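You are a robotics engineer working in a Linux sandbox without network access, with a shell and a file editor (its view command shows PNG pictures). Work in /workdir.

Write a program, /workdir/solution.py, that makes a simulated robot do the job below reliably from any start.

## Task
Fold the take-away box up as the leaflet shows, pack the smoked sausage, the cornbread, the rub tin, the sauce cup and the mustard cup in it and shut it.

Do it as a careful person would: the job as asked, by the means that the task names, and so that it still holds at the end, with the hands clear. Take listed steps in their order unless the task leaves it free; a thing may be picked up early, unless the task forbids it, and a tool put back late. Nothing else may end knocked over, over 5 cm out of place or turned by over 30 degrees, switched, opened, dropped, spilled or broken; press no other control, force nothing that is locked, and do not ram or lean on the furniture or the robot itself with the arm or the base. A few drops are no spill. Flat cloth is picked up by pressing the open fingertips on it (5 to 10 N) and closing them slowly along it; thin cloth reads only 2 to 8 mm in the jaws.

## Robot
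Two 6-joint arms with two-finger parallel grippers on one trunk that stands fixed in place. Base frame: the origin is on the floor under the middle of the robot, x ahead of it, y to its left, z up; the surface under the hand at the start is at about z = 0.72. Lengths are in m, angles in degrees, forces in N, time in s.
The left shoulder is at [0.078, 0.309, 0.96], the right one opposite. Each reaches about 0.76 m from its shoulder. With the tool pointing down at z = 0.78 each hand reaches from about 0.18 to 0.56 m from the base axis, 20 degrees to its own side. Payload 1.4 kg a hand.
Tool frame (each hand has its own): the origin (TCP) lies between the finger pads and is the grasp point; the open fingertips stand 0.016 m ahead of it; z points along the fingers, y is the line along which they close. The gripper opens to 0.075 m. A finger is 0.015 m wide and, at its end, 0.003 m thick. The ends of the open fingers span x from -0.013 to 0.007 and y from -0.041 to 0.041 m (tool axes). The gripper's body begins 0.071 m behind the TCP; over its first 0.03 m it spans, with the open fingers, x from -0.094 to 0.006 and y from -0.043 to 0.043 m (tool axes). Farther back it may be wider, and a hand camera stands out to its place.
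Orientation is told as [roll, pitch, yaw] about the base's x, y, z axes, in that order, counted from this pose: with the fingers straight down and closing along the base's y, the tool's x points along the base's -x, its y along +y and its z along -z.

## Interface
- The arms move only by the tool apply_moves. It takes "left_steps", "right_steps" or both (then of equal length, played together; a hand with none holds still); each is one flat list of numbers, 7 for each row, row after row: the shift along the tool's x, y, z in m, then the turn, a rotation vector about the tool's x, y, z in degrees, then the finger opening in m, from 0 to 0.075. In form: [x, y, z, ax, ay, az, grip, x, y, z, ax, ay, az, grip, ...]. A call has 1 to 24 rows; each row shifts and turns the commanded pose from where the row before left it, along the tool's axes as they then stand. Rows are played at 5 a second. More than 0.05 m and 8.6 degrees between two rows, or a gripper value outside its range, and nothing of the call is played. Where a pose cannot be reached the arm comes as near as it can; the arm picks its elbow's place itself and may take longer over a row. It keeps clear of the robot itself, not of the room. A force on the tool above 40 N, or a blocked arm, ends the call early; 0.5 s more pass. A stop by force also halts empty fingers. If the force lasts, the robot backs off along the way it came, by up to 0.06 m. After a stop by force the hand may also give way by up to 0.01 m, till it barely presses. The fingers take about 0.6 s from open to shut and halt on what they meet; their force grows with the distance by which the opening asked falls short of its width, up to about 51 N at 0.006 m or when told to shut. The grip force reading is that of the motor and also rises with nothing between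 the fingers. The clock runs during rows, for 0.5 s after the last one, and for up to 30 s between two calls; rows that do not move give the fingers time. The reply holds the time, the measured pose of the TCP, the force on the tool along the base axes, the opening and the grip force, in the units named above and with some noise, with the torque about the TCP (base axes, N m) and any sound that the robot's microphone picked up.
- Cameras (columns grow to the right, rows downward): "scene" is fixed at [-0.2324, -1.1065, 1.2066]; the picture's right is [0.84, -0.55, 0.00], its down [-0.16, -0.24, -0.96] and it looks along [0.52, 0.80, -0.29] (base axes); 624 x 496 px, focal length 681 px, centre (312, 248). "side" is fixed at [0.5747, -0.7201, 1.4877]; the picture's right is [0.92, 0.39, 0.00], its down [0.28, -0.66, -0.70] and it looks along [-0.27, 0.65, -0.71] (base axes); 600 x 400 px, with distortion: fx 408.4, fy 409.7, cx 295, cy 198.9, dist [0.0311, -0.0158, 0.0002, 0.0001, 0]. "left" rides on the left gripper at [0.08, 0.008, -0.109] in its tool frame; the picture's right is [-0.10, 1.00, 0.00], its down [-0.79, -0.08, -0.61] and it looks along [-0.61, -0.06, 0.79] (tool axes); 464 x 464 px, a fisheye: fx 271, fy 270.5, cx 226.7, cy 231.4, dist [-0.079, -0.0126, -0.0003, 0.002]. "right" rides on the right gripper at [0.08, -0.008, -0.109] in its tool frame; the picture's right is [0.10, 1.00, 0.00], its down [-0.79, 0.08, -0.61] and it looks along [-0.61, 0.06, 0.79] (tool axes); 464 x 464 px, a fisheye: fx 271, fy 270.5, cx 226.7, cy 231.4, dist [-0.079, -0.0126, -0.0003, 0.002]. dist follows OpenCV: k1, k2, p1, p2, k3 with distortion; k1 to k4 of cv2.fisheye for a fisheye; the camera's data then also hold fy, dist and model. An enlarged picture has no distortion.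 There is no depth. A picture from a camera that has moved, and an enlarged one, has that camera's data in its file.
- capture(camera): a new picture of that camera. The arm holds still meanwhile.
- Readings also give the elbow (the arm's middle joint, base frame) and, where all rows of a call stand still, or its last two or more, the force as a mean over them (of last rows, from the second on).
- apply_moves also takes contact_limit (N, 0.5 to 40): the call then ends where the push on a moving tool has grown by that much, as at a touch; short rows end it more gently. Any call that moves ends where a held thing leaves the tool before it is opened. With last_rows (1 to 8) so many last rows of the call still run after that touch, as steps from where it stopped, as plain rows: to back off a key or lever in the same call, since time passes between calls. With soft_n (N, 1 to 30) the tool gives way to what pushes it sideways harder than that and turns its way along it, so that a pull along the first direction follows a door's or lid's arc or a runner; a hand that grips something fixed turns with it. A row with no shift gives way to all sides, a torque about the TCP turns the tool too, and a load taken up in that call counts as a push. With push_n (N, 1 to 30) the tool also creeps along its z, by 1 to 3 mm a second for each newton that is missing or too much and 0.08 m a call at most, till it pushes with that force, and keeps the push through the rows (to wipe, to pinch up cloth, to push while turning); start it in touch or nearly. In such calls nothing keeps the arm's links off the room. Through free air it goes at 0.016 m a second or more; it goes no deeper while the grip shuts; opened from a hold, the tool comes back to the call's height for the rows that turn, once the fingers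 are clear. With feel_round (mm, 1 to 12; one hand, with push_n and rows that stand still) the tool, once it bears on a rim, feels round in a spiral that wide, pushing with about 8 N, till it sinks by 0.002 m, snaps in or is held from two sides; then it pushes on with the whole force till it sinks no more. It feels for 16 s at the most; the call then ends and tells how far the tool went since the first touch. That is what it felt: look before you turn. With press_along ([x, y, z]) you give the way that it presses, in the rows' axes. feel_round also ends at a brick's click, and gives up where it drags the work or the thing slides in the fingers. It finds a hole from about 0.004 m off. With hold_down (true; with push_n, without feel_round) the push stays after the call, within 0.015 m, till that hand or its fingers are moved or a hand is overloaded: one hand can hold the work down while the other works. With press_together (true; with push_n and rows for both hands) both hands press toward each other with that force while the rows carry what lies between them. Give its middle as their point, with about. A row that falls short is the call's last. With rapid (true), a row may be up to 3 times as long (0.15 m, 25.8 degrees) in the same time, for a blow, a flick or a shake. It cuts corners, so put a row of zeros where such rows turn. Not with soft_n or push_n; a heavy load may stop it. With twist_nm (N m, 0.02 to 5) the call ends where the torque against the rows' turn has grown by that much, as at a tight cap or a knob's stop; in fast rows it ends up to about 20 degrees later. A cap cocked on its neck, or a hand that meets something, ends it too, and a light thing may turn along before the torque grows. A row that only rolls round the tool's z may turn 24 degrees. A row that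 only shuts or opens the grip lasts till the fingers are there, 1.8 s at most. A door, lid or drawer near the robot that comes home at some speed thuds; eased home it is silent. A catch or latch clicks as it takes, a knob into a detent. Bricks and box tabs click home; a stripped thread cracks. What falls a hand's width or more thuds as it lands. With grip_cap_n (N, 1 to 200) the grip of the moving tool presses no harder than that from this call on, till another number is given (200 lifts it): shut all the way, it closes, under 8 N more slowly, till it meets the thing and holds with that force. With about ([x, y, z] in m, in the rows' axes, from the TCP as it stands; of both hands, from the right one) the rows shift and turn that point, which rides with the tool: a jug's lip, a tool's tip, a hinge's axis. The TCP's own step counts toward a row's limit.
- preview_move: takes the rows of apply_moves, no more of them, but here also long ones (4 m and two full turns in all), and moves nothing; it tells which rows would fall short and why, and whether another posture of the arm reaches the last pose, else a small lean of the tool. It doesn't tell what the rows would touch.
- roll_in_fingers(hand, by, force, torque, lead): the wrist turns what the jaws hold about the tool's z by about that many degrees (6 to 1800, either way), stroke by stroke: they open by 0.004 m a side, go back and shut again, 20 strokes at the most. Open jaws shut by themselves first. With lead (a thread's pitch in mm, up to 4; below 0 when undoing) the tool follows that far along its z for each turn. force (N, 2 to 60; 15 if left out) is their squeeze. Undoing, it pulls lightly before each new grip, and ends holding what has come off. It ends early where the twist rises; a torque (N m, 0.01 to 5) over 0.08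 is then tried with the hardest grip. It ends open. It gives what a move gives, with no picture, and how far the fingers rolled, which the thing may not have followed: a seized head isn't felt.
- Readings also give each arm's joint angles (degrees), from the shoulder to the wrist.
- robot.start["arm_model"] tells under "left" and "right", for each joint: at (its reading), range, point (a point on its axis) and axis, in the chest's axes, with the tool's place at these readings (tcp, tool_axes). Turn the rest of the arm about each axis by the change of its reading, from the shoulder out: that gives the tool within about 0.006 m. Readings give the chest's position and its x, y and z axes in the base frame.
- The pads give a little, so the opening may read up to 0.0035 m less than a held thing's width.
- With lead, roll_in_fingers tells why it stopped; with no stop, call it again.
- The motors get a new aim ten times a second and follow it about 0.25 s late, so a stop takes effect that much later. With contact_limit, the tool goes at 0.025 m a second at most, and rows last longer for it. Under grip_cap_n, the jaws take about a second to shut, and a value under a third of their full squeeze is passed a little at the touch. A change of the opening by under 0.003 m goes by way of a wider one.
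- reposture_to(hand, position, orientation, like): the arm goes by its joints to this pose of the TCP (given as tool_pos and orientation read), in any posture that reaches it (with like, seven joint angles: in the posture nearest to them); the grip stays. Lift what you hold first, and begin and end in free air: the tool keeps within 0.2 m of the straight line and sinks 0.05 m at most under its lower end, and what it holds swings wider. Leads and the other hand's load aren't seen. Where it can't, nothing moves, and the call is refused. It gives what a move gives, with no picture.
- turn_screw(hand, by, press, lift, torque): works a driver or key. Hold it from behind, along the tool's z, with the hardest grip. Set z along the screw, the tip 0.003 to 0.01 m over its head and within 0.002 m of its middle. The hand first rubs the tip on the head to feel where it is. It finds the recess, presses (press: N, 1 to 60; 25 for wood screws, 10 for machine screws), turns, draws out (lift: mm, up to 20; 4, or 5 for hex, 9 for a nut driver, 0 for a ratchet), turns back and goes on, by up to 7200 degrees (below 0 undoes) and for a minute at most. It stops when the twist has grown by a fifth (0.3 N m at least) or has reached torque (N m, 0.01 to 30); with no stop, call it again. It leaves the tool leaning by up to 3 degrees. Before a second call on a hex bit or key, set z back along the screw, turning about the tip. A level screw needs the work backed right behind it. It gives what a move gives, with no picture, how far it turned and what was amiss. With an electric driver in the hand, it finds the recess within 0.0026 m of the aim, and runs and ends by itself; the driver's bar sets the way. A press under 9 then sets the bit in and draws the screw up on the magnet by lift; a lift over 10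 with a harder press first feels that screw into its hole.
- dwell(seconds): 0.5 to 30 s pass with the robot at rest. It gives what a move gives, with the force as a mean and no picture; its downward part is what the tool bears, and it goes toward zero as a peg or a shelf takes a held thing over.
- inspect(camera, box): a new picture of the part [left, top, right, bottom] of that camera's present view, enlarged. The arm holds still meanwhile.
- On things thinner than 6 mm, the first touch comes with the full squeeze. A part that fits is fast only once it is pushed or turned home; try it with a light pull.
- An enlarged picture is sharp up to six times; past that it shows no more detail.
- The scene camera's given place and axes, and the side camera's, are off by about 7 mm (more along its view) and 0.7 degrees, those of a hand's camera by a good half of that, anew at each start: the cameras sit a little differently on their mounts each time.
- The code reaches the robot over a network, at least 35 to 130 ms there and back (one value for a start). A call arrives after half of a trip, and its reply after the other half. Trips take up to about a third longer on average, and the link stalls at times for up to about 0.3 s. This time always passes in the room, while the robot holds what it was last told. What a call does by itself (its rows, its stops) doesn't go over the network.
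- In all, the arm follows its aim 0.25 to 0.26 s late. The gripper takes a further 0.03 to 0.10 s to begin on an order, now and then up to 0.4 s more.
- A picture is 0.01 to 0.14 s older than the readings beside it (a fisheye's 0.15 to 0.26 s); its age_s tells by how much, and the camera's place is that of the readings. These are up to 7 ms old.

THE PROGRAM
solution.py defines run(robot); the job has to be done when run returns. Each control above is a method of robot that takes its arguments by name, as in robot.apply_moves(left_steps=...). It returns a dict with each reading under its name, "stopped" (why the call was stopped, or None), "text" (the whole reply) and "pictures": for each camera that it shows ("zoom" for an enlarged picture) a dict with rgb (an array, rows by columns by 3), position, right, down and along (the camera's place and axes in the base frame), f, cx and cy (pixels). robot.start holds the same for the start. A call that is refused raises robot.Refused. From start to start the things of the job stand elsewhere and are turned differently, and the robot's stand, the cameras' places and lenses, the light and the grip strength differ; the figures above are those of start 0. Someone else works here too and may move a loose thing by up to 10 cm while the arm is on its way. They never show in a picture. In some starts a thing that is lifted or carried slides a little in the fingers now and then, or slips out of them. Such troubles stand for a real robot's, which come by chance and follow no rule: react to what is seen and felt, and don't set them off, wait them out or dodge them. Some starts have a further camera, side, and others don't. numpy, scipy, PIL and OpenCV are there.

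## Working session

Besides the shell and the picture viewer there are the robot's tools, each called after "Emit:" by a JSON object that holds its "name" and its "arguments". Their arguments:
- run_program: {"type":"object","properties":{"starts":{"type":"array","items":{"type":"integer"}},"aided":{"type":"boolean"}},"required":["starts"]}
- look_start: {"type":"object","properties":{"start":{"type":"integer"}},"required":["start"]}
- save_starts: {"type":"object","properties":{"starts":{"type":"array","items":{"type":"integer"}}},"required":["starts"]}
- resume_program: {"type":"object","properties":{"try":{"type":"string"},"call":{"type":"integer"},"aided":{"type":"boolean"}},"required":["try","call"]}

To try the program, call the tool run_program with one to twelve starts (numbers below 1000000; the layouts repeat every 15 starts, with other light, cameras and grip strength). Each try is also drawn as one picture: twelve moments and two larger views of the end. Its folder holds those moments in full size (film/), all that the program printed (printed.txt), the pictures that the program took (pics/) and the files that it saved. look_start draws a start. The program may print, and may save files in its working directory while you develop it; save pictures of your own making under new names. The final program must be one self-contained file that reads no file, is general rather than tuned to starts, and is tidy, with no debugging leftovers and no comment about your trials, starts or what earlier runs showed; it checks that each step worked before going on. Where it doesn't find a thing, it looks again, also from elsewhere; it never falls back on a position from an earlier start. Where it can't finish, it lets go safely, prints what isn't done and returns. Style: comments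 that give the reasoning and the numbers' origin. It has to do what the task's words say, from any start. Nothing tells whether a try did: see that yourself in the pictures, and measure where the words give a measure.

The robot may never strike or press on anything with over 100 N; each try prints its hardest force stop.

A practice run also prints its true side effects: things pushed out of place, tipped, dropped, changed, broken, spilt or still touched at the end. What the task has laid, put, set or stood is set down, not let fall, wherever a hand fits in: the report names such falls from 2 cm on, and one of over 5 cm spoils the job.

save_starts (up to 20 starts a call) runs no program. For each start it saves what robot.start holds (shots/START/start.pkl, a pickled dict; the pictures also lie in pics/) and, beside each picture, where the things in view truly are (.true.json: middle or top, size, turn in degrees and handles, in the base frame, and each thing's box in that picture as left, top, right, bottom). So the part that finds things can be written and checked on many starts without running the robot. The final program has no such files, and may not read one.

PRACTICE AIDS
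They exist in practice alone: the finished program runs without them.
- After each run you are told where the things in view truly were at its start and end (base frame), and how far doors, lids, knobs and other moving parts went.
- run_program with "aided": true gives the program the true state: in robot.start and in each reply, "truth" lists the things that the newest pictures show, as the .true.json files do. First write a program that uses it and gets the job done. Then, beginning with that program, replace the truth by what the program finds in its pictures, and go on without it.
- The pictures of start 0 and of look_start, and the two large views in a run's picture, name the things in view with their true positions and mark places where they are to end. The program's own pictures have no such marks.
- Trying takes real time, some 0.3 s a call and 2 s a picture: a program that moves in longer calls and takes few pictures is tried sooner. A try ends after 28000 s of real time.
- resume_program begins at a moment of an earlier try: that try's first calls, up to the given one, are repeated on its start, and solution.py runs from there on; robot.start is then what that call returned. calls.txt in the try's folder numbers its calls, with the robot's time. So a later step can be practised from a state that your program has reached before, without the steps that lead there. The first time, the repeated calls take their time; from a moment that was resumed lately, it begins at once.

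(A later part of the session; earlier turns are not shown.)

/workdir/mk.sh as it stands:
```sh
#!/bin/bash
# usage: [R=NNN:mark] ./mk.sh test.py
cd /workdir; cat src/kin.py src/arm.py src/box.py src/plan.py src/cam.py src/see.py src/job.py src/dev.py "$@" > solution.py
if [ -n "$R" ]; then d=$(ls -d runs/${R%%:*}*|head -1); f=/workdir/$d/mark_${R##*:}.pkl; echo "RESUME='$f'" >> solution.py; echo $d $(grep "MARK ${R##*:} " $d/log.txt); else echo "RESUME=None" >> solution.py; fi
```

```bash
cd /workdir && cat src/job.py
```

```text
# ---------------------------------------------------------------- getting about and looking

ATTITUDES = attitudes()
LEAN = np.degrees(np.arccos(np.clip(-ATTITUDES[:, 2, 2], -1, 1)))
NEAR, FAR = (0.007, 0.004, 0.002), (0.02, 0.012, 0.007, 0.004, 0.002)


class Bench:
    """The two arms, and what is known of the box and the things round it."""

    def __init__(self, robot):
        self.rig = Rig(robot)
        self.sight = Sight(self.rig.arms)
        self.B = np.eye(4)
        self.angles = {name: 0.0 for name in PANELS if name != 'floor'}
        self.fixed, self.bare = [], None

    def card(self, without=(), **angles):
        return slabs(self.B, {**self.angles, **angles}, without)

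    def hinge(self, name, **angles):
        """Frame of a crease: origin on it, x along the parent panel outward, z the parent's inner normal, y along it."""
        parent, point, out, _ = PANELS[name]
        return self.B @ unfold({**self.angles, **angles})[parent] @ pose([*point, CARD / 2], turn(2, np.arctan2(out[1], out[0])))

    def inland(self, p):
        """How far inside the bare table these points lie."""
        cells = np.clip(np.rint((p[..., :2] - GRID[0, 0, :2]) / CELL).astype(int), 0, np.array(self.bare.shape) - 1)
        return self.bare[cells[..., 0], cells[..., 1]]

    def home(self, arm):
        return ik(pose([0.3, -0.36 * arm.s, 0.95], DOWN), arm.s)[0]

    def travel(self, arm, goal, grip=None):
        other = self.rig.other(arm)
        way = route(arm, goal, self.card() + self.fixed, balls(other.qd, other.s, other.grip))
        if way is None:
            raise Trouble('no free way for the %s arm' % arm.side)
        for q in way:
            arm.swing(q, grip=grip)
        self.rig.run()

    def bring(self, *plans):
        """Takes the arms to the first poses of their plans; an arm without one makes way if it has to."""
        rig = self.rig
        rig.run()
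        things = self.card() + self.fixed
        now = {arm: balls(arm.qd, arm.s, arm.grip) for arm in rig.arms}
        goal, grips = {plan.arm: plan.q[0] for plan in plans}, {plan.arm: plan.grip for plan in plans}
        for arm in rig.arms:
            if arm not in goal and arm_gap(now[arm], plans[0].C).min() < 0.05:
                goal[arm] = self.home(arm)
        for order in ([*goal], [*goal][::-1]):
            where, ways = dict(now), []
            for arm in order:
                there = balls(goal[arm], arm.s, grips.get(arm, arm.grip))
                ways.append(route(arm, goal[arm], things, where[rig.other(arm)]) if arm_gap(there, where[rig.other(arm)]) > 0.01 else None)
                where[arm] = there
                if ways[-1] is None:
                    break
            else:
                for arm, way in zip(order, ways):
                    for q in way:
                        arm.swing(q, grip=grips.get(arm))
                    rig.run()
                return
        for arm in sorted(rig.arms, key=lambda arm: -arm.aim[2, 3]):
            self.travel(arm, self.home(arm))
        for plan in plans:
            self.travel(plan.arm, plan.q[0], plan.grip)

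    def shot(self, arm):
        self.rig.rest()
        picture = self.rig.call('capture', camera=arm.side)['pictures'][arm.side]
        return arm, arm.qs, picture

    def believe(self, x, P):
        self.sight.x, self.sight.P, self.B = x, P, box_pose(x[12:])
        for arm in self.rig.arms:
            off = x[self.sight.joints(arm)]
            arm.qd, arm.off = arm.qd + off - arm.off, off

    def known(self):
        """The panels whose place follows from the floor's: those still flat, and the locked front wall."""
        places = unfold(self.angles)
        return [name for name in PANELS if places[name][2, 2] > 0.9999 and abs(places[name][2, 3]) < 1e-3]

    def use(self, shot, least=18):
        """Refines the state with a picture, if the box shows in it about where it is expected."""
        for reaches in (NEAR, FAR, (0.04, 0.028) + FAR):
            count, share, x, P = self.sight.weigh(*shot, self.angles, self.known(), reaches)
            if count >= least and share > 0.7:
                break
        self.looked(shot, count, share, x)
        if count >= least and share > 0.7:
            self.believe(x, P)
            return True
        return False

    def look(self, arm):
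        self.sight.loosen(0.002, 0.6)
        shot = self.shot(arm)
        return shot if self.use(shot) else None

    def lookout(self, arm, inward, height=1.05):
        """A pose high over the table, turned that many degrees toward the other arm."""
        R = RZ(inward * arm.s)
        return pose(np.array([0.06, -0.3 * arm.s, height]) + 0.3 * R[:, 0], R @ RY(-12) @ DOWN)

    def survey(self):
        """Finds the cameras' mounts, the blank, the joints' offsets and what else stands on the table."""
        rig, sight = self.rig, self.sight
        shots = [(arm, arm.qs, rig.robot.start['pictures'][arm.side]) for arm in rig.arms]
        rig.sync(rig.left, [self.lookout(rig.left, a, h) for h in (1.05, 1.0) for a in (-28, -10, 10)])
        rig.sync(rig.right, [self.lookout(rig.right, a, h) for h in (1.05, 1.0) for a in (-28, -10, 10)])
        for rounds in (((-28, 38), (38, -28)), ((0, 12), (-50, 55))):
            for turns in rounds:
                for arm, inward in zip(rig.arms, turns):
                    arm.swing(ik(self.lookout(arm, inward), arm.s)[0])
                shots += [self.shot(arm) for arm in rig.arms]
            for arm in rig.arms:
                mounts = [find_mount(picture, arm.s, arm.width) for by, _, picture in shots if by is arm]
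                sight.mounts[arm.s] = max(mounts, key=lambda mount: mount[1])[0]
            guesses = [(shot, np.r_[sight.x[:12], place]) for shot in shots[2:] for place in spot_blank(View(shot[2], sight.camera(*shot[:2])))]
            fits = [sight.weigh(*shot, {}, list(PANELS), FAR, x) + (shot,) for shot, x in guesses]
            count, share, x, P, first = max(fits, key=lambda fit: fit[0] * fit[1] ** 2)
            if count > 70 and share > 0.75:
                break
        else:
            raise Trouble('the blank is not to be seen')
        self.believe(x, P)
        left = [shot for shot in shots[::-1] if shot is not first]
        for least in (70, 25):
            left = [shot for shot in left if not self.use(shot, least)]
        self.views = [View(picture, sight.camera(arm, qs)) for arm, qs, picture in shots]
        self.fixed, self.bare = map_table(self.views)


# ---------------------------------------------------------------- folding

CREASE = 0.0233
REACH = {'side': 0.053, 'inner': 0.0507, 'wing': 0.045, 'flap': 0.046}
LENGTH = {'side': 0.171, 'wing': 0.155, 'flap': 0.19}
NOTHING = (np.inf,)


class Folder(Bench):
    def holds(self, arm, spots, card, steps):
        """Ways to pin the flat card with both open fingertips."""
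        R = (self.B[:3, :3] @ RZ(np.arange(0, 360, 15))[:, None] @ RY([0, 15, -15, 30, -30, 45, -45]) @ DOWN).reshape(-1, 3, 3)
        p = apply(self.B, [[[*spot, h] for h in (0.085, CARD)] for spot in spots])
        T = tip_at(p[:, None], R[None, :, None]).reshape(-1, 2, 4, 4)
        cost = np.tile(0.5 * (1 - R[:, 2, 2] ** 2), len(spots)) + np.repeat(short(self.inland(p[:, 1]), 0.045, 0.06), len(R))
        plans = options(arm, T, OPEN, cost, [[], card], self.fixed, keep=150, frame=self.B)
        for plan in plans:
            plan.C = plan.C[[1] * steps]
        return plans

    def press(self, plan, force=15):
        self.look(plan.arm)
        T = self.B @ plan.T[1]
        plan.arm.line(pose(0.01 * UP) @ T).line(T, v=0.04).stay(3, push=-force * UP, at=TIP)

    def lift(self, plan):
        plan.arm.stay(2, push=np.zeros(3)).line(self.B @ plan.T[0])
        self.rig.run()

    def plan_pinch(self, name, roll=36):
        H = self.hinge(name)
        inside = REACH[name.rstrip('+-')] + 0.010 - OPEN
        ways, costs = [], []
        for along in (0, -0.03, 0.03):
            bare = short(self.inland(apply(H, [inside + OPEN, along, 0])), 0.002, 0.012)
            for lean in (0, -12, 12, -24, 24, -36, 36):
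                for side in (1, -1):
                    R = H[:3, :3] @ RY([0, 0, -roll]) @ RX(lean) @ RZ(90 * side) @ DOWN
                    ways.append(tip_at(apply(H, [[inside, along, h] for h in (0.07, 0, 0)]), R, TIP + [0, side * OPEN / 2, 0]))
                    costs.append((lean / 30) ** 2 + abs(along) * 5 + bare)
        plans = [p for arm in self.rig.arms for p in options(arm, np.array(ways), OPEN, np.array(costs), [self.card()] * 3, self.fixed, frame=self.B)]
        return min(((p.cost + effort(p), p) for p in plans), key=lambda b: b[0], default=NOTHING)

    def pinch_up(self, name, plan, roll=36):
        """Lifts a flat panel with one hand: one fingertip pins the card inside the crease, the other squeezes
        the panel's cut edge and takes it along as the hand rolls."""
        arm, side = plan.arm, 1 - 2 * (plan.index % 2)
        self.bring(plan)
        self.look(arm)
        H, T, inner = self.hinge(name), self.B @ plan.T[1], TIP + [0, side * OPEN / 2, 0]
        arm.line(pose(0.02 * UP) @ T)
        self.rig.settle(arm)
        arm.line(tip_at(apply(T, inner), rv(rad(2.3) * H[:3, 1]) @ T[:3, :3], inner), v=0.04)
        arm.stay(3, push=-11 * UP, at=TIP + 0.3 * (inner - TIP)).stay(1)
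        arm.grip = REACH[name.rstrip('+-')] - 0.008
        arm.stay(4)
        self.rig.run(grip_cap_n=13)
        self.note('shut', arm)
        at = TIP + [0, side * arm.width / 2, 0]
        spot, R = apply(arm.aim, at), arm.aim[:3, :3]
        arm.stay(3, push=-14 * UP)
        for a in np.r_[1.5, 3, 4.5, 6, np.linspace(6, roll, 9)[1:]]:
            arm.line(tip_at(spot, rv(-rad(a) * H[:3, 1]) @ R, at), n=1, at=TIP + min(a / 6, 1) * (at - TIP))
        self.rig.run()
        self.note('rolled', arm)
        held = arm.squeeze > 3
        if held:
            self.rig.call('dwell', seconds=3)
        arm.grip = OPEN
        arm.stay(2, push=np.zeros(3)).shift(0.015 * UP + 0.008 * H[:3, 0])
        self.rig.run(grip_cap_n=200)
        arm.line(self.B @ plan.T[0])
        self.measure(arm, name)

    def sweep(self, H, R, reach, angles, along=0.0, overlap=0.013, thick=0.004):
        """Tool poses (one row of them for each orientation R) at which the shut fingertips have pushed a panel of
        that reach round its crease H to these angles: the finger's flank leads the edge, later its tip the face."""
        local = H[:3, :3].T @ R
        upward = np.arctan2(-local[:, 2, 2], -local[:, 0, 2])[:, None]
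        a = rad(angles)
        b = np.maximum(a, upward)
        ray = lambda a: np.stack([np.cos(a), 0 * a, np.sin(a)], -1)
        out = ray(b - np.pi / 2)
        stand_off = CARD / 2 + np.abs(out @ local[..., :2]) @ [0.0065, thick]
        p = reach * ray(a) - overlap * ray(b) + stand_off[..., None] * out + [0, along, 0]
        T = tip_at(apply(H, p), R[:, None])
        T[..., 2, 3] += np.maximum(0, TABLE + 0.003 + np.abs(T[..., 2, :2]) @ [0.0065, 0.003] - apply(T, TIP)[..., 2])
        return T

    def plan_fold(self, name, end):
        H, reach = self.hinge(name), REACH[name.rstrip('+-')]
        angles = np.linspace(max(self.angles[name], 12), end, 7)
        local = H[:3, :3].T @ ATTITUDES
        # The flank that meets the edge mustn't overhang it: the fingers' backs slope by 14 degrees, their webs by 45.
        overhang = np.degrees(np.arctan2(local[:, 0, 2], -local[:, 2, 2])) + 14 * np.abs(local[:, 0, 1]) + 45 * np.maximum(local[:, 0, 0], 0)
        use = overhang < 20
        R, cost = ATTITUDES[use], (LEAN[use] / 60) ** 2 + np.maximum(overhang[use] + 5, 0) / 25
        card = [self.card(**{name: a}) for a in angles[[0, 0, *range(7)]]]
        spots = apply(inv(self.B) @ H, [(-d, y, 0) for d in (0.1, 0.135) for y in (-0.045, 0, 0.045)])[:, :2]
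        best = NOTHING
        for arm in self.rig.arms:
            strokes = []
            for along in (0, 0.035, -0.035):
                T = self.sweep(H, R, reach, angles, along)
                ready = pose(0.01 * H[:3, 0]) @ T[:, :1]
                T = np.concatenate([pose(0.075 * UP) @ ready, ready, T], 1)
                strokes += options(arm, T, 0.0, cost + abs(along) * 8, card, self.fixed, keep=25, frame=self.B)
            if strokes and min(p.cost for p in strokes) < best[0]:
                best = min(best, pair(strokes, self.holds(self.rig.other(arm), spots, card[-1] + card[0], 9)), key=lambda b: b[0])
        return best

    def fold(self, name, stroke, hold, end, wait=7):
        """Pushes a panel, whose edge is off the table, round its crease and holds it there while the crease sets."""
        arm, reach, length = stroke.arm, REACH[name.rstrip('+-')], LENGTH[name.rstrip('+-')]
        self.bring(hold, stroke)
        self.press(hold)
        self.measure(arm, name)
        H, first, kept = self.hinge(name), self.angles[name], 0.64 * (end - 8)
        R, along = (self.B @ stroke.T[2])[:3, :3], apply(inv(H) @ self.B @ stroke.T[2], TIP)[1]
        at = lambda angles: self.sweep(H, R[None], reach, angles, along)[0]
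        ready = pose(0.01 * H[:3, 0]) @ at([first])[0]
        arm.line(pose(0.012 * UP) @ ready).line(ready, v=0.04)
        self.rig.settle(arm)
        self.note('ready', arm, hold.arm)

        def force(a, kept):
            need = CREASE * length * (a - kept) / (reach - 0.013 * (a > 90))
            up = min(90 - a, np.interp(a, [20, 60, 90], [35, 25, 0]))
            return H[:3, :3] @ [-np.cos(rad(up)), 0, np.sin(rad(up))] * (1.5 + need / max(np.sin(rad(a + up)), 0.7))

        def felt():
            A = np.arange(60, 181.0)
            tips, tip = apply(inv(H) @ at(A), TIP), apply(inv(H) @ arm.T, TIP)
            return np.interp(np.arctan2(tip[2], tip[0]) % (2 * np.pi), np.arctan2(tips[:, 2], tips[:, 0]), A)

        A = np.linspace(first, end, 15)
        arm.line(at([first])[0], n=2, push=-2.5 * H[:3, 0])
        for a, T in zip(A, at(A)):
            arm.line(T, n=1, push=force(a, max(first, 0.5 * (a - 12))))
        self.rig.run()
        self.note('end felt %.0f' % felt(), arm, hold.arm)
        aim = end
        for _ in range(3):
            miss = end - felt()
            if miss < 3:
                break
            aim += min(miss, 12)
            arm.line(at([aim])[0], n=2, push=force(aim, 0.5 * (aim - 12)))
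            self.rig.run()
            self.note('more felt %.0f' % felt(), arm)
        self.rig.call('dwell', seconds=wait)
        self.note('dwell felt %.0f' % felt(), arm)
        A = np.linspace(aim, kept - 12, 6)[1:]
        for a, T in zip(A, at(A)):
            arm.line(T, n=1, push=force(a, kept) * np.clip((a - kept) / 60, 0, 0.6))
        arm.shift(0.06 * UP + 0.01 * H[:3, 0])
        self.rig.run()
        self.lift(hold)
        self.angles[name] = kept
        self.measure(arm, name)
        self.measure(hold.arm, name)

    def plan_drag(self, goal):
        D, plans = goal @ inv(self.B), []
        for name in ('side+', 'side-'):
            if self.angles[name] > 60:
                H = self.hinge(name) @ pose([0, 0, 0], RY(-self.angles[name]))
                R = (H[:3, :3] @ RZ([0, 15, -15, 30, -30, 45, -45])[:, None] @ RY(-90) @ RZ([90, -90])).reshape(-1, 3, 3)
                T = tip_at(apply(H, [0.028, 0, 0]), R)[:, None]
                T = np.concatenate([pose(0.06 * UP) @ T, T, D @ T, pose(0.06 * UP) @ D @ T], 1)
                plans += [p for arm in self.rig.arms
                          for p in options(arm, T, 0.04, 1 - R[:, 2, 2] ** 2, [[], self.card([name]), [], []], self.fixed, frame=self.B)]
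        return min(((p.cost + effort(p), p) for p in plans), key=lambda b: b[0], default=NOTHING)

    def drag(self, plan, goal):
        """Takes the box by a standing wall to the pose goal on the table."""
        arm = plan.arm
        self.bring(plan)
        self.look(arm)
        arm.line(self.B @ plan.T[1], v=0.1)
        self.rig.settle(arm)
        arm.stay(1, grip=0.0).line(pose(0.002 * UP) @ goal @ plan.T[1], v=0.08, w=15)
        self.rig.settle(arm)
        self.note('slid', arm)
        arm.stay(1, grip=0.04).line(goal @ plan.T[0])
        self.believe(np.r_[self.sight.x[:12], goal[:2, 3], np.arctan2(goal[1, 0], goal[0, 0])], self.sight.P)
        self.sight.loosen(0.01, 3)
        self.look(arm)

    def ear_grip(self, name, lean, flip):
        """The ear's crease, and the tool's pose on the ear in that frame."""
        side = PANELS[name][0]
        H = self.hinge(name, **{side: np.clip(self.angles[side] + 2, 70, 86)})
        up = np.sign(H[2, 1])
        return H, tip_at(np.array([0.036, 0.006 * up, 0]), RZ(lean) @ RX(90 * up) @ RZ(flip))

    def plan_ear(self, name, end=143):
        leans, flips = np.tile([0, 12, -12, 24, -24], 2), np.repeat([0, 180], 5)
        H, G = self.ear_grip(name, leans, flips)
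        first = self.angles[name]
        T = H @ pose([0, 0, 0], RY(-np.linspace(first + 15, end, 6))) @ G[:, None]
        T = np.concatenate([pose(0.05 * UP) @ T[:, :1], T], 1)
        card, best = [self.card([name])] * 7, NOTHING
        spots = [(0, -np.sign(PANELS[name][2][1]) * d) for d in (0.03, 0.12, 0.17)]
        for arm in self.rig.arms:
            twists = options(arm, T, np.r_[0.04, 0.04, [0.003] * 5], (leans / 40) ** 2, card, self.fixed, frame=self.B)
            for twist in twists:
                twist.choice = leans[twist.index], flips[twist.index]
            best = min(best, pair(twists, self.holds(self.rig.other(arm), spots, card[0], 7) if twists else []), key=lambda b: b[0])
        return best

    def fold_ear(self, name, twist, hold, end=143):
        """Grips an ear from above and twists it round its crease; a push would tip the side wall in instead."""
        arm = twist.arm
        self.bring(hold, twist)
        self.press(hold, 10)
        self.measure(arm, name)
        (H, G), first = self.ear_grip(name, *twist.choice), self.angles[name]
        at = lambda a: H @ pose([0, 0, 0], RY(-a)) @ G
        arm.line(tip_at(apply(at(first + 5), TIP), at(first + 15)[:3, :3]), v=0.1)
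        self.rig.settle(arm)
        self.note('ready', arm, hold.arm)
        arm.line(at(first + 15), n=3, grip=0.0).stay(1)
        for a in np.linspace(first + 15, end, 20)[1:]:
            arm.line(at(a), n=1)
        self.rig.run()
        self.note('twisted', arm)
        self.rig.call('dwell', seconds=4)
        for a in np.linspace(end, 80, 9)[1:]:
            arm.line(at(a), n=1)
        arm.stay(1, grip=0.025).shift(0.05 * UP)
        self.rig.run()
        self.lift(hold)
        self.angles[name] = 82
        self.measure(arm, name)

    def curl(self, R):
        """The stroke that rolls the front wall over: for each orientation R the tool's poses, and the openings, pushes and angles."""
        chain = ('front', 'top', 'inner')
        first = np.array([self.angles[n] for n in chain])
        knots = np.array([first, np.maximum(first, [25, 14, 20]), [55, 25, 28], [80, 33, 33], [90, 45, 45], [90, 60, 60], [90, 75, 75], [90, 90, 90]])
        states = np.array([np.interp(np.arange(0, 7.01, 1 / 3), np.arange(8), k) for k in knots.T]).T
        ahead, T, widths, forces = self.B[:3, 1], [], [], []
        for state in states:
            angles = dict(zip(chain, state))
            lead = self.sweep(self.hinge('inner', **angles), R, REACH['inner'], [state[2]], thick=0.0015)[:, 0]
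            tip = apply(lead[0], TIP)
            backed = apply(inv(self.B), tip)[1] - 0.0015 + 0.0905
            widths.append(np.interp(state.sum(), [70, 135], [0, 0.05]) if state.sum() < 190 else backed)
            T.append(pose(-ahead * (widths[-1] / 2 + 0.0015)) @ lead)
            # The force at the tip that best balances the three creases' moments.
            hinges = [self.hinge(n, **angles) for n in chain]
            levers = np.array([np.cross(tip - H[:3, 3], H[:3, 1]) for H in hinges])
            moments = CREASE * 0.2 * (state - np.maximum(first, 0.5 * (state - 12)))
            force = np.linalg.solve(levers.T @ levers + 2e-4 * np.eye(3), levers.T @ moments)
            forces.append(force + 1.5 * force / (norm(force) + 1e-9) + ahead * np.interp(state.sum(), [60, 120, 180, 240], [2, 0, 0, 2]))
        return np.stack(T, 1), np.array(widths), forces, states

    def plan_front(self):
        leans = np.array([0, 12, -12, 24, -24, 36, -36])
        T, widths = self.curl(np.concatenate([self.B[:3, :3] @ RY(leans) @ RZ(flip) @ DOWN for flip in (0, 180)]))[:2]
        ready = pose(-0.008 * self.B[:3, 1]) @ T[:, :1]
        ways = np.concatenate([pose(0.07 * UP) @ ready, ready, T[:, ::3]], 1)
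        card, best = [self.card(('front', 'top', 'inner'))] * 10, NOTHING
        for arm in self.rig.arms:
            strokes = options(arm, ways, np.r_[0, 0, widths[::3]], np.tile((leans / 40) ** 2, 2), card, self.fixed, frame=self.B)
            holds = self.holds(self.rig.other(arm), [(x, y) for x in (0, 0.03, -0.03) for y in (0.02, 0.04)], card[0], 10)
            best = min(best, pair(strokes, holds), key=lambda b: b[0])
        return best

    def roll_front(self, stroke, hold):
        """One stroke of one fingertip curls the front wall up and the inner wall over; the other finger then backs the
        front wall while the jaws squeeze the inner wall home."""
        arm = stroke.arm
        self.bring(hold, stroke)
        self.press(hold)
        self.measure(arm, 'inner')
        (T,), widths, forces, states = self.curl((self.B @ stroke.T[2])[None, :3, :3])
        ahead = self.B[:3, 1]
        ready = pose(-0.008 * ahead) @ T[0]
        arm.line(pose(0.012 * UP) @ ready).line(ready, v=0.04)
        self.rig.settle(arm)
        self.note('ready', arm, hold.arm)
        arm.line(T[0], n=2, push=2.5 * ahead)
        for i in range(1, len(T)):
            arm.line(T[i], n=1, grip=widths[i], push=forces[i])
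            if i % 3 == 0:
                self.rig.run(); self.note('%s %s' % (states[i].round(), (self.B[:3, :3].T @ arm.push).round(1)), arm)
                if i in (12, 21): snap(self, (0, -.07, .04), .09)
        arm.stay(1, grip=0.006).stay(2)
        self.rig.run(); self.note('squeezed', arm)
        arm.stay(2, push=np.zeros(3), grip=0.035).shift(0.07 * UP)
        self.rig.run()
        self.lift(hold)
        self.measure(arm, 'inner')
```

```bash
cd /workdir && ./mk.sh t14.py && for s in 16 22 23; do echo == $s; cut -c1-200 runs/038_start$s/log.txt | tail -32; done
```

```text
== 16
18 t35 measure side+ |  
PLAN pinch side+ 0.64 [('l', 0.64)]
24 t47 shut l 160,-2,2/107,-2,3 e 6,-2,3 F 1,-3,22 w53 g9 |  | dB 5,-1 0
25 t50 rolled l 146,-3,33/107,-3,5 e 4,-3,3 F 3,-2,18 w48 g10 | side+=43 
29 t57 measure side+ | side+=17 
PLAN fold side+ 0.45 [('l', 0.16), ('r', 0.03)]
34 t67 measure side+ |  
37 t71 ready l 163,-0,5 e 0,-0,-1 F -0,-1,-1 w0 g43 r 8,48,2/-65,29,1 e 6,-6,-1 F 1,2,19 w75 g0 |  
38 t75 end felt 144 l 70,1,29 e 2,1,4 F 7,-2,13 w0 g42 r 7,47,2/-65,28,1 e 5,-7,-1 F 0,2,20 w75 g0 | side+=141 frontE+=-12 backE+=-12 
39 t76 more felt 149 l 68,1,26 e 2,1,5 F 7,-2,15 w0 g42 | side+=146 frontE+=-25 backE+=-25 
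40 t84 dwell felt 158 l 64,3,20 e -2,3,-1 F 5,-1,10 w0 g42 | side+=158 frontE+=-69 backE+=-69 
43 t88 measure side+ | side+=92 frontE+=-36 backE+=-36 
44 t88 measure side+ |  
mark failed Can't pickle <class '<run_path>.View'>: import of module '<run_path>' failed
PLAN drag 0.09 [('l', 0.0)]
53 t100 slid l 178,-11,32 e 2,-1,0 F -1,0,-0 w2 g55 |  | dB 78,-3 -3
mark failed Can't pickle <class '<run_path>.View'>: import of module '<run_path>' failed
PLAN pinch side- 0.62 [('l', 0.51)]
  look l 59 0.76 [ 9. -7. -5.] [-0.4 -0.4  1. ]
TROUBLE the left arm cannot reach [0.517 0.03  0.736]
e(job,lambda:job.pinch_up(name,*go(job,'pinch '+name,job.plan_pinch(name))))
            ~~~~^^^^^^^^^^^^^^^^^^^^^^^^^^^^^^^^^^^^^^^^^^^^^^^^^^^^^^^^^^^^^^^^^^^^^^^^^^^
  File "solution.py", line 1235, in safe
    if a.T[2,3]<.8: a.stay(2,grip=max(a.grip,.04),push=np.zeros(3)).shift(.07*UP)
                    ~~~~~~~~~~~~~~~~~~~~~~~~~~~~~~~~~~~~~~~~~~~~~~~~~~~~~^^^^^^^^
  File "solution.py", line 170, in shift
    return self.line(pose(d) @ self.aim, **more)
           ~~~~~~~~~^^^^^^^^^^^^^^^^^^^^^^^^^^^^
  File "solution.py", line 166, in line
    raise Trouble('the %s arm cannot reach %s' % (self.side, T[:3, 3].round(3)))
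<run_path>.Trouble: the left arm cannot reach [0.516 0.03  0.827]

== 22
101 t189 ready r -134,34,38 e -1,-1,-2 F 2,1,2 w0 g39 l 22,-27,10/-42,-65,10 e -3,2,7 F -1,0,1 w75 g0 | side-=39 | dB 11,-3 2
102 t193 end felt 180 r -5,62,6 e 64,27,-21 F -4,1,4 w0 g39 l 23,-27,10/-41,-64,10 e -2,2,7 F 2,-0,6 w75 g0 | side-=33 | dB 61,-12 -9
103 t200 dwell felt 180 r -6,62,6 e 64,27,-20 F -2,0,4 w0 g39 | side-=34 
  look r 18 0.44 [19.  5. -1.] [-0.  -0.4  1.4]
106 t204 measure side- | side-=54 | dB -26,-0 4
  look l 39 0.53 [-5.  6. -1.] [-0.1 -0.1  3.8]
107 t204 measure side- |  
PLAN fold side- 0.77 [('r', 0.61), ('l', 0.12)]
  look l 35 0.47 [-12.   8.  -0.] [0.  0.  3.4]
  look r 11 0.48 [-10.  -0.   0.] [-0.   0.1  2.8]
112 t212 measure side- |  
115 t216 ready r -154,33,32 e -4,-2,0 F 2,0,-2 w0 g40 l 25,-29,12/-39,-68,13 e -5,-3,10 F -1,-1,1 w75 g0 |  
116 t220 end felt 180 r -5,65,3 e 65,30,-24 F -4,1,4 w0 g39 l 33,-30,10/-30,-69,9 e 3,-5,7 F 1,-1,2 w75 g0 | side-=77 | dB 40,-3 -15
117 t227 dwell felt 180 r -5,65,3 e 65,30,-23 F -4,1,3 w0 g39 |  
  look r 9 0.26 [12. -0.  0.] [-0.1 -0.  -3.6]
120 t231 measure side- | side-=67 | dB -13,0 -2
  look l 12 0.17 [18.  2. -4.] [-0.4 -0.6  8.1]
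121 t231 measure side- |  
Traceback (most recent call last):
  File "solution.py", line 1223, in run
    try: main(robot)
         ~~~~^^^^^^^
  File "solution.py", line 1258, in main
    steps[i]()
    ~~~~~~~~^^
  File "solution.py", line 1255, in <lambda>
    steps=[lambda:crease('side+',150,85),lambda:drag(pose([.385,job.B[1,3],.72],RZ(180))),lambda:crease('side-',150,85)]+[lambda n=n:ear(n) for n in ('front ear+','front ear-','back ear+','back ear-')
                                                                                                 ~~~~~~^^^^^^^^^^^^^^^^
  File "solution.py", line 1248, in crease
    raise Trouble('no fold '+name)
<run_path>.Trouble: no fold side-

== 23
87 t162 ready l -138,-33,43 e -6,2,2 F 1,0,-0 w0 g43 r -37,57,15/29,21,17 e -2,-6,13 F -0,-1,1 w75 g0 |  
88 t166 end felt 180 l -8,-56,1 e 62,-21,-27 F -3,-0,4 w0 g44 r -35,58,14/31,22,16 e -1,-5,12 F -0,0,1 w75 g0 | side-=79 | dB 55,9 14
89 t174 dwell felt 180 l -9,-55,1 e 62,-20,-27 F -4,-1,3 w0 g44 |  
  look l 12 0.18 [20. 21.  1.] [ 0.2  0.  -3. ]
92 t178 measure side- | side-=72 | dB -28,-2 3
  look r 4 0.22 [-13.  24.  -1.] [ 0.1 -0.  -6.6]
93 t178 measure side- |  
PLAN fold side- 1.01 [('l', 0.87), ('r', 0.12)]
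  look r 5 0.24 [ 1. 18. -2.] [  0.2  -0.2 -10. ]
  look l 14 0.33 [18. 13.  0.] [ 0.2 -0.  -2.6]
98 t184 measure side- |  
101 t188 ready l -140,-35,39 e -4,0,-1 F 1,-0,-0 w0 g44 r -36,58,15/30,22,17 e -1,-5,13 F 1,0,1 w75 g0 |  
102 t192 end felt 180 l -5,-55,1 e 65,-20,-26 F -4,0,4 w0 g44 r -35,58,15/31,22,17 e -1,-5,13 F -0,-1,0 w75 g0 | side-=78 | dB 28,-4 5
103 t200 dwell felt 180 l -4,-55,0 e 66,-20,-27 F -4,0,4 w0 g44 |  
  look l 13 0.19 [20. 19.  1.] [ 0.2  0.1 -2.7]
106 t204 measure side- | side-=76 | dB -3,0 1
  look r 5 0.29 [-12.  29.  -1.] [ 0.2 -0.1 -4.3]
107 t204 measure side- |  
Traceback (most recent call last):
  File "solution.py", line 1223, in run
    try: main(robot)
         ~~~~^^^^^^^
  File "solution.py", line 1258, in main
    steps[i]()
    ~~~~~~~~^^
  File "solution.py", line 1255, in <lambda>
    steps=[lambda:crease('side+',150,85),lambda:drag(pose([.385,job.B[1,3],.72],RZ(180))),lambda:crease('side-',150,85)]+[lambda n=n:ear(n) for n in ('front ear+','front ear-','back ear+','back ear-')
                                                                                                 ~~~~~~^^^^^^^^^^^^^^^^
  File "solution.py", line 1248, in crease
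    raise Trouble('no fold '+name)
<run_path>.Trouble: no fold side-
```

Emit:
{"name": "run_program", "arguments": {"starts": [20,22,23,16], "aided": true}}

```text
start 20: the program ran to its end; ended at 280 s after 157 calls; force stops 0; side effects: sampler on the floor; picture: runs/040_start20/film.png
truly, at the start (base frame, m): take-away box middle [0.45, -0.016, 0.721], turned -175.0 degrees; smoked sausage middle [0.361, 0.318, 0.739], turned 168.0 degrees; take-away box inside top [0.45, -0.018, 0.723], turned -175.0 degrees; cornbread middle [0.479, 0.293, 0.741], turned 78.0 degrees; rub tin middle [0.501, -0.447, 0.739], turned -97.0 degrees; sauce cup middle [0.332, -0.426, 0.742], turned -97.0 degrees; mustard cup middle [0.416, -0.437, 0.742], turned -97.0 degrees; take-away box right lid wing middle [0.352, -0.255, 0.721], turned to 0.0 degrees (shut 90.0, open 0.0); take-away box right back ear middle [0.332, -0.142, 0.721], turned to 0.0 degrees (shut 90.0, open 0.0); take-away box right front ear middle [0.313, 0.087, 0.721], turned to -0.0 degrees (shut 90.0, open 0.0); take-away box lid middle [0.469, -0.242, 0.721], turned to 0.0 degrees (shut 90.0, open 0.0); take-away box back wall middle [0.46, -0.132, 0.721], turned to -0.0 degrees (shut 90.0, open 0.0); take-away box right side middle [0.322, -0.027, 0.721], turned to 0.0 degrees (shut 90.0, open 0.0); take-away box lid flap middle [0.478, -0.347, 0.721], turned to 0.0 degrees (shut 90.0, open 0.0); take-away box front wall middle [0.44, 0.099, 0.721], turned to -0.0 degrees (shut 90.0, open 0.0); take-away box wall top middle [0.438, 0.129, 0.721], turned to -0.0 degrees (shut 90.0, open 0.0)
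truly, at the end (base frame, m): take-away box middle [0.34, 0.075, 0.025], turned 176.0 degrees; smoked sausage middle [0.361, 0.318, 0.739], turned 168.0 degrees; cornbread middle [0.479, 0.293, 0.741], turned 78.0 degrees; rub tin middle [0.5, -0.448, 0.739], turned -95.0 degrees; sauce cup middle [0.33, -0.434, 0.742], turned -95.0 degrees; mustard cup middle [0.415, -0.441, 0.742], turned -95.0 degrees; leaflet middle [0.779, -0.202, 0.853], turned -81.0 degrees; serving board middle [0.405, 0.308, 0.725], turned 78.0 degrees; sauce board middle [0.415, -0.441, 0.724], turned -95.0 degrees
truly, parts that move: take-away box right lid wing turns from 90 (shut) to 0 (open) degrees: 0 at the start, 0 to 0.1 on the way, 0.1 at the end; take-away box right back ear turns from 90 (shut) to 0 (open) degrees: 0 at the start, -75.7 to 0.1 on the way, -41.8 at the end; take-away box right front ear turns from 90 (shut) to 0 (open) degrees: -0 at the start, -75.7 to -0 on the way, -41.6 at the end; take-away box lid turns from 90 (shut) to 0 (open) degrees: 0 at the start, -0.1 to 0 on the way, -0.1 at the end; take-away box back wall turns from 90 (shut) to 0 (open) degrees: -0 at the start, -0 to 0.3 on the way, -0 at the end; take-away box right side turns from 90 (shut) to 0 (open) degrees: 0 at the start, 0 to 160.1 on the way, 93.5 at the end; take-away box lid flap turns from 90 (shut) to 0 (open) degrees: 0 at the start, 0 to 0 on the way, 0 at the end; take-away box front wall turns from 90 (shut) to 0 (open) degrees: -0 at the start, -0 to 0.2 on the way, 0.1 at the end

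start 22: the program ran to its end; ended at 114 s after 62 calls; force stops 0; side effects: none; picture: runs/040_start22/film.png
truly, at the start (base frame, m): take-away box middle [0.418, -0.008, 0.721], turned -179.0 degrees; smoked sausage middle [0.302, 0.27, 0.739], turned -102.0 degrees; take-away box inside top [0.418, -0.009, 0.723], turned -179.0 degrees; cornbread middle [0.327, 0.388, 0.741], turned 168.0 degrees; rub tin middle [0.532, -0.447, 0.739], turned -91.0 degrees; sauce cup middle [0.362, -0.442, 0.742], turned -91.0 degrees; mustard cup middle [0.447, -0.445, 0.742], turned -91.0 degrees; take-away box right front ear middle [0.287, 0.104, 0.721], turned to -0.0 degrees (shut 90.0, open 0.0); take-away box right side middle [0.289, -0.011, 0.721], turned to 0.0 degrees (shut 90.0, open 0.0); take-away box front wall middle [0.415, 0.108, 0.721], turned to -0.0 degrees (shut 90.0, open 0.0); take-away box wall top middle [0.414, 0.138, 0.721], turned to -0.0 degrees (shut 90.0, open 0.0); take-away box inner wall middle [0.414, 0.167, 0.721], turned to -0.0 degrees (shut 90.0, open 0.0); sauce board middle [0.447, -0.445, 0.724], turned -91.0 degrees; take-away box right back ear middle [0.292, -0.126, 0.721], turned to 0.0 degrees (shut 90.0, open 0.0); take-away box left front ear middle [0.543, 0.11, 0.721], turned to -0.0 degrees (shut 90.0, open 0.0); take-away box back wall middle [0.42, -0.123, 0.721], turned to -0.0 degrees (shut 90.0, open 0.0)
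truly, at the end (base frame, m): take-away box middle [0.413, -0.007, 0.721], turned -180.0 degrees; smoked sausage middle [0.302, 0.271, 0.739], turned -102.0 degrees; take-away box inside top [0.413, -0.009, 0.723], turned -180.0 degrees; cornbread middle [0.327, 0.388, 0.741], turned 168.0 degrees; rub tin middle [0.532, -0.447, 0.739], turned -91.0 degrees; sauce cup middle [0.362, -0.442, 0.742], turned -91.0 degrees; mustard cup middle [0.447, -0.445, 0.742], turned -91.0 degrees; take-away box right side middle [0.314, -0.008, 0.748], turned to 94.7 degrees (shut 90.0, open 0.0); take-away box back wall middle [0.414, -0.123, 0.722], turned to 0.1 degrees (shut 90.0, open 0.0); take-away box right front ear middle [0.293, 0.099, 0.75], turned to -42.1 degrees (shut 90.0, open 0.0); take-away box right back ear middle [0.295, -0.116, 0.75], turned to -42.1 degrees (shut 90.0, open 0.0); take-away box lid middle [0.415, -0.234, 0.722], turned to -0.1 degrees (shut 90.0, open 0.0); take-away box left back ear middle [0.542, -0.121, 0.722], turned to 0.1 degrees (shut 90.0, open 0.0); take-away box left lid wing middle [0.532, -0.236, 0.722], turned to 0.0 degrees (shut 90.0, open 0.0); take-away box front wall middle [0.412, 0.108, 0.722], turned to 0.0 degrees (shut 90.0, open 0.0); take-away box wall top middle [0.412, 0.138, 0.722], turned to -0.0 degrees (shut 90.0, open 0.0)
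truly, parts that move: take-away box right front ear turns from 90 (shut) to 0 (open) degrees: -0 at the start, -76.2 to -0 on the way, -42.1 at the end; take-away box right side turns from 90 (shut) to 0 (open) degrees: 0 at the start, 0 to 160.3 on the way, 94.7 at the end; take-away box front wall turns from 90 (shut) to 0 (open) degrees: -0 at the start, -0 to -0 on the way, 0 at the end; take-away box wall top turns from 90 (shut) to 0 (open) degrees: -0 at the start, -0 to -0 on the way, -0 at the end; take-away box inner wall turns from 90 (shut) to 0 (open) degrees: -0 at the start, -0 to -0 on the way, -0 at the end; take-away box right back ear turns from 90 (shut) to 0 (open) degrees: 0 at the start, -76.2 to 0.1 on the way, -42.1 at the end; take-away box left front ear turns from 90 (shut) to 0 (open) degrees: -0 at the start, -0 to -0 on the way, -0 at the end; take-away box back wall turns from 90 (shut) to 0 (open) degrees: -0 at the start, -0 to 0.1 on the way, 0.1 at the end

start 23: the program ran to its end; ended at 276 s after 153 calls; force stops 0; side effects: none; picture: runs/040_start23/film.png
truly, at the start (base frame, m): take-away box middle [0.479, 0.031, 0.721], turned -174.0 degrees; smoked sausage middle [0.518, 0.46, 0.739], turned 69.0 degrees; take-away box inside top [0.48, 0.029, 0.723], turned -174.0 degrees; cornbread middle [0.476, 0.348, 0.741], turned -21.0 degrees; rub tin middle [0.554, -0.443, 0.739], turned -91.0 degrees; sauce cup middle [0.384, -0.441, 0.742], turned -91.0 degrees; mustard cup middle [0.469, -0.442, 0.742], turned -91.0 degrees; take-away box right front ear middle [0.34, 0.131, 0.721], turned to -0.0 degrees (shut 90.0, open 0.0); take-away box right side middle [0.352, 0.017, 0.721], turned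 to 0.0 degrees (shut 90.0, open 0.0); sauce board middle [0.469, -0.442, 0.724], turned -91.0 degrees; take-away box front wall middle [0.467, 0.146, 0.721], turned to -0.0 degrees (shut 90.0, open 0.0); take-away box wall top middle [0.464, 0.175, 0.721], turned to -0.0 degrees (shut 90.0, open 0.0); take-away box inner wall middle [0.461, 0.205, 0.721], turned to -0.0 degrees (shut 90.0, open 0.0); take-away box right back ear middle [0.364, -0.097, 0.721], turned to 0.0 degrees (shut 90.0, open 0.0); take-away box back wall middle [0.492, -0.085, 0.721], turned to -0.0 degrees (shut 90.0, open 0.0); take-away box left front ear middle [0.595, 0.158, 0.721], turned to -0.0 degrees (shut 90.0, open 0.0)
truly, at the end (base frame, m): take-away box middle [0.305, 0.049, 0.722], turned -174.0 degrees; smoked sausage middle [0.518, 0.46, 0.739], turned 69.0 degrees; take-away box inside top [0.305, 0.047, 0.723], turned -174.0 degrees; cornbread middle [0.476, 0.348, 0.741], turned -21.0 degrees; rub tin middle [0.554, -0.443, 0.739], turned -91.0 degrees; sauce cup middle [0.384, -0.441, 0.742], turned -91.0 degrees; mustard cup middle [0.469, -0.442, 0.742], turned -91.0 degrees; take-away box left side middle [0.418, 0.062, 0.746], turned to 63.9 degrees (shut 90.0, open 0.0); take-away box left front ear middle [0.405, 0.176, 0.745], turned to -0.3 degrees (shut 90.0, open 0.0); take-away box left back ear middle [0.43, -0.053, 0.746], turned to 0.9 degrees (shut 90.0, open 0.0); take-away box back wall middle [0.318, -0.066, 0.722], turned to -0.1 degrees (shut 90.0, open 0.0); take-away box left lid wing middle [0.448, -0.166, 0.722], turned to 0.4 degrees (shut 90.0, open 0.0); take-away box right side middle [0.203, 0.037, 0.748], turned to 88.5 degrees (shut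 90.0, open 0.0); take-away box front wall middle [0.292, 0.164, 0.722], turned to 0.1 degrees (shut 90.0, open 0.0); take-away box right back ear middle [0.202, -0.075, 0.748], turned to -28.1 degrees (shut 90.0, open 0.0); take-away box lid middle [0.331, -0.176, 0.721], turned to 0.1 degrees (shut 90.0, open 0.0)
truly, parts that move: take-away box right front ear turns from 90 (shut) to 0 (open) degrees: -0 at the start, -61.5 to 0.1 on the way, -28.3 at the end; take-away box right side turns from 90 (shut) to 0 (open) degrees: 0 at the start, 0 to 156 on the way, 88.5 at the end; take-away box front wall turns from 90 (shut) to 0 (open) degrees: -0 at the start, -0 to 0.2 on the way, 0.1 at the end; take-away box wall top turns from 90 (shut) to 0 (open) degrees: -0 at the start, -0 to -0 on the way, 0 at the end; take-away box inner wall turns from 90 (shut) to 0 (open) degrees: -0 at the start, -0 to -0 on the way, 0 at the end; take-away box right back ear turns from 90 (shut) to 0 (open) degrees: 0 at the start, -61.5 to 0 on the way, -28.1 at the end; take-away box back wall turns from 90 (shut) to 0 (open) degrees: -0 at the start, -0.2 to 0.5 on the way, -0.1 at the end; take-away box left front ear turns from 90 (shut) to 0 (open) degrees: -0 at the start, -14.2 to 0.1 on the way, -0.3 at the end

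start 16: the program ran to its end; ended at 219 s after 124 calls; force stops 0; side effects: none; picture: runs/040_start16/film.png
truly, at the start (base frame, m): take-away box middle [0.479, -0.01, 0.721], turned -180.0 degrees; smoked sausage middle [0.478, 0.383, 0.739], turned -154.0 degrees; take-away box inside top [0.479, -0.012, 0.723], turned -180.0 degrees; cornbread middle [0.586, 0.436, 0.741], turned 116.0 degrees; rub tin middle [0.491, -0.441, 0.739], turned -93.0 degrees; sauce cup middle [0.321, -0.432, 0.742], turned -93.0 degrees; mustard cup middle [0.406, -0.436, 0.742], turned -93.0 degrees; take-away box right back ear middle [0.352, -0.126, 0.721], turned to 0.0 degrees (shut 90.0, open 0.0); take-away box right lid wing middle [0.362, -0.241, 0.721], turned to 0.0 degrees (shut 90.0, open 0.0); take-away box back wall middle [0.48, -0.126, 0.721], turned to -0.0 degrees (shut 90.0, open 0.0); take-away box lid middle [0.48, -0.237, 0.721], turned to 0.0 degrees (shut 90.0, open 0.0); take-away box right side middle [0.351, -0.011, 0.721], turned to 0.0 degrees (shut 90.0, open 0.0); take-away box lid flap middle [0.481, -0.343, 0.721], turned to 0.0 degrees (shut 90.0, open 0.0); serving board middle [0.519, 0.403, 0.725], turned 116.0 degrees; take-away box left lid wing middle [0.598, -0.24, 0.721], turned to 0.0 degrees (shut 90.0, open 0.0); take-away box left back ear middle [0.608, -0.125, 0.721], turned to 0.0 degrees (shut 90.0, open 0.0)
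truly, at the end (base frame, m): take-away box middle [0.401, -0.004, 0.721], turned 177.0 degrees; smoked sausage middle [0.478, 0.383, 0.739], turned -154.0 degrees; take-away box inside top [0.401, -0.006, 0.723], turned 177.0 degrees; cornbread middle [0.586, 0.436, 0.741], turned 116.0 degrees; rub tin middle [0.491, -0.441, 0.739], turned -93.0 degrees; sauce cup middle [0.321, -0.432, 0.742], turned -93.0 degrees; mustard cup middle [0.406, -0.436, 0.742], turned -93.0 degrees; take-away box left side middle [0.529, -0.01, 0.722], turned to 0.0 degrees (shut 90.0, open 0.0); take-away box left front ear middle [0.534, 0.105, 0.722], turned to 0.2 degrees (shut 90.0, open 0.0); take-away box front wall middle [0.406, 0.112, 0.722], turned to 0.2 degrees (shut 90.0, open 0.0); take-away box left back ear middle [0.524, -0.125, 0.722], turned to 0.4 degrees (shut 90.0, open 0.0); take-away box wall top middle [0.408, 0.142, 0.722], turned to 0.0 degrees (shut 90.0, open 0.0); take-away box inner wall middle [0.409, 0.171, 0.722], turned to 0.0 degrees (shut 90.0, open 0.0); take-away box back wall middle [0.396, -0.12, 0.722], turned to 0.0 degrees (shut 90.0, open 0.0); take-away box right side middle [0.301, 0.001, 0.748], turned to 91.9 degrees (shut 90.0, open 0.0); take-away box lid flap middle [0.386, -0.336, 0.721], turned to 0.0 degrees (shut 90.0, open 0.0)
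truly, parts that move: take-away box right back ear turns from 90 (shut) to 0 (open) degrees: 0 at the start, -70.2 to 0.1 on the way, -37.2 at the end; take-away box right lid wing turns from 90 (shut) to 0 (open) degrees: 0 at the start, 0 to 0.1 on the way, 0.1 at the end; take-away box back wall turns from 90 (shut) to 0 (open) degrees: -0 at the start, -0 to 0.4 on the way, 0 at the end; take-away box lid turns from 90 (shut) to 0 (open) degrees: 0 at the start, -0.1 to 0 on the way, -0.1 at the end; take-away box right side turns from 90 (shut) to 0 (open) degrees: 0 at the start, 0 to 158.5 on the way, 91.9 at the end; take-away box lid flap turns from 90 (shut) to 0 (open) degrees: 0 at the start, 0 to 0 on the way, 0 at the end; take-away box left lid wing turns from 90 (shut) to 0 (open) degrees: 0 at the start, 0 to 0.1 on the way, 0.1 at the end; take-away box left back ear turns from 90 (shut) to 0 (open) degrees: 0 at the start, 0 to 0.5 on the way, 0.4 at the end
```

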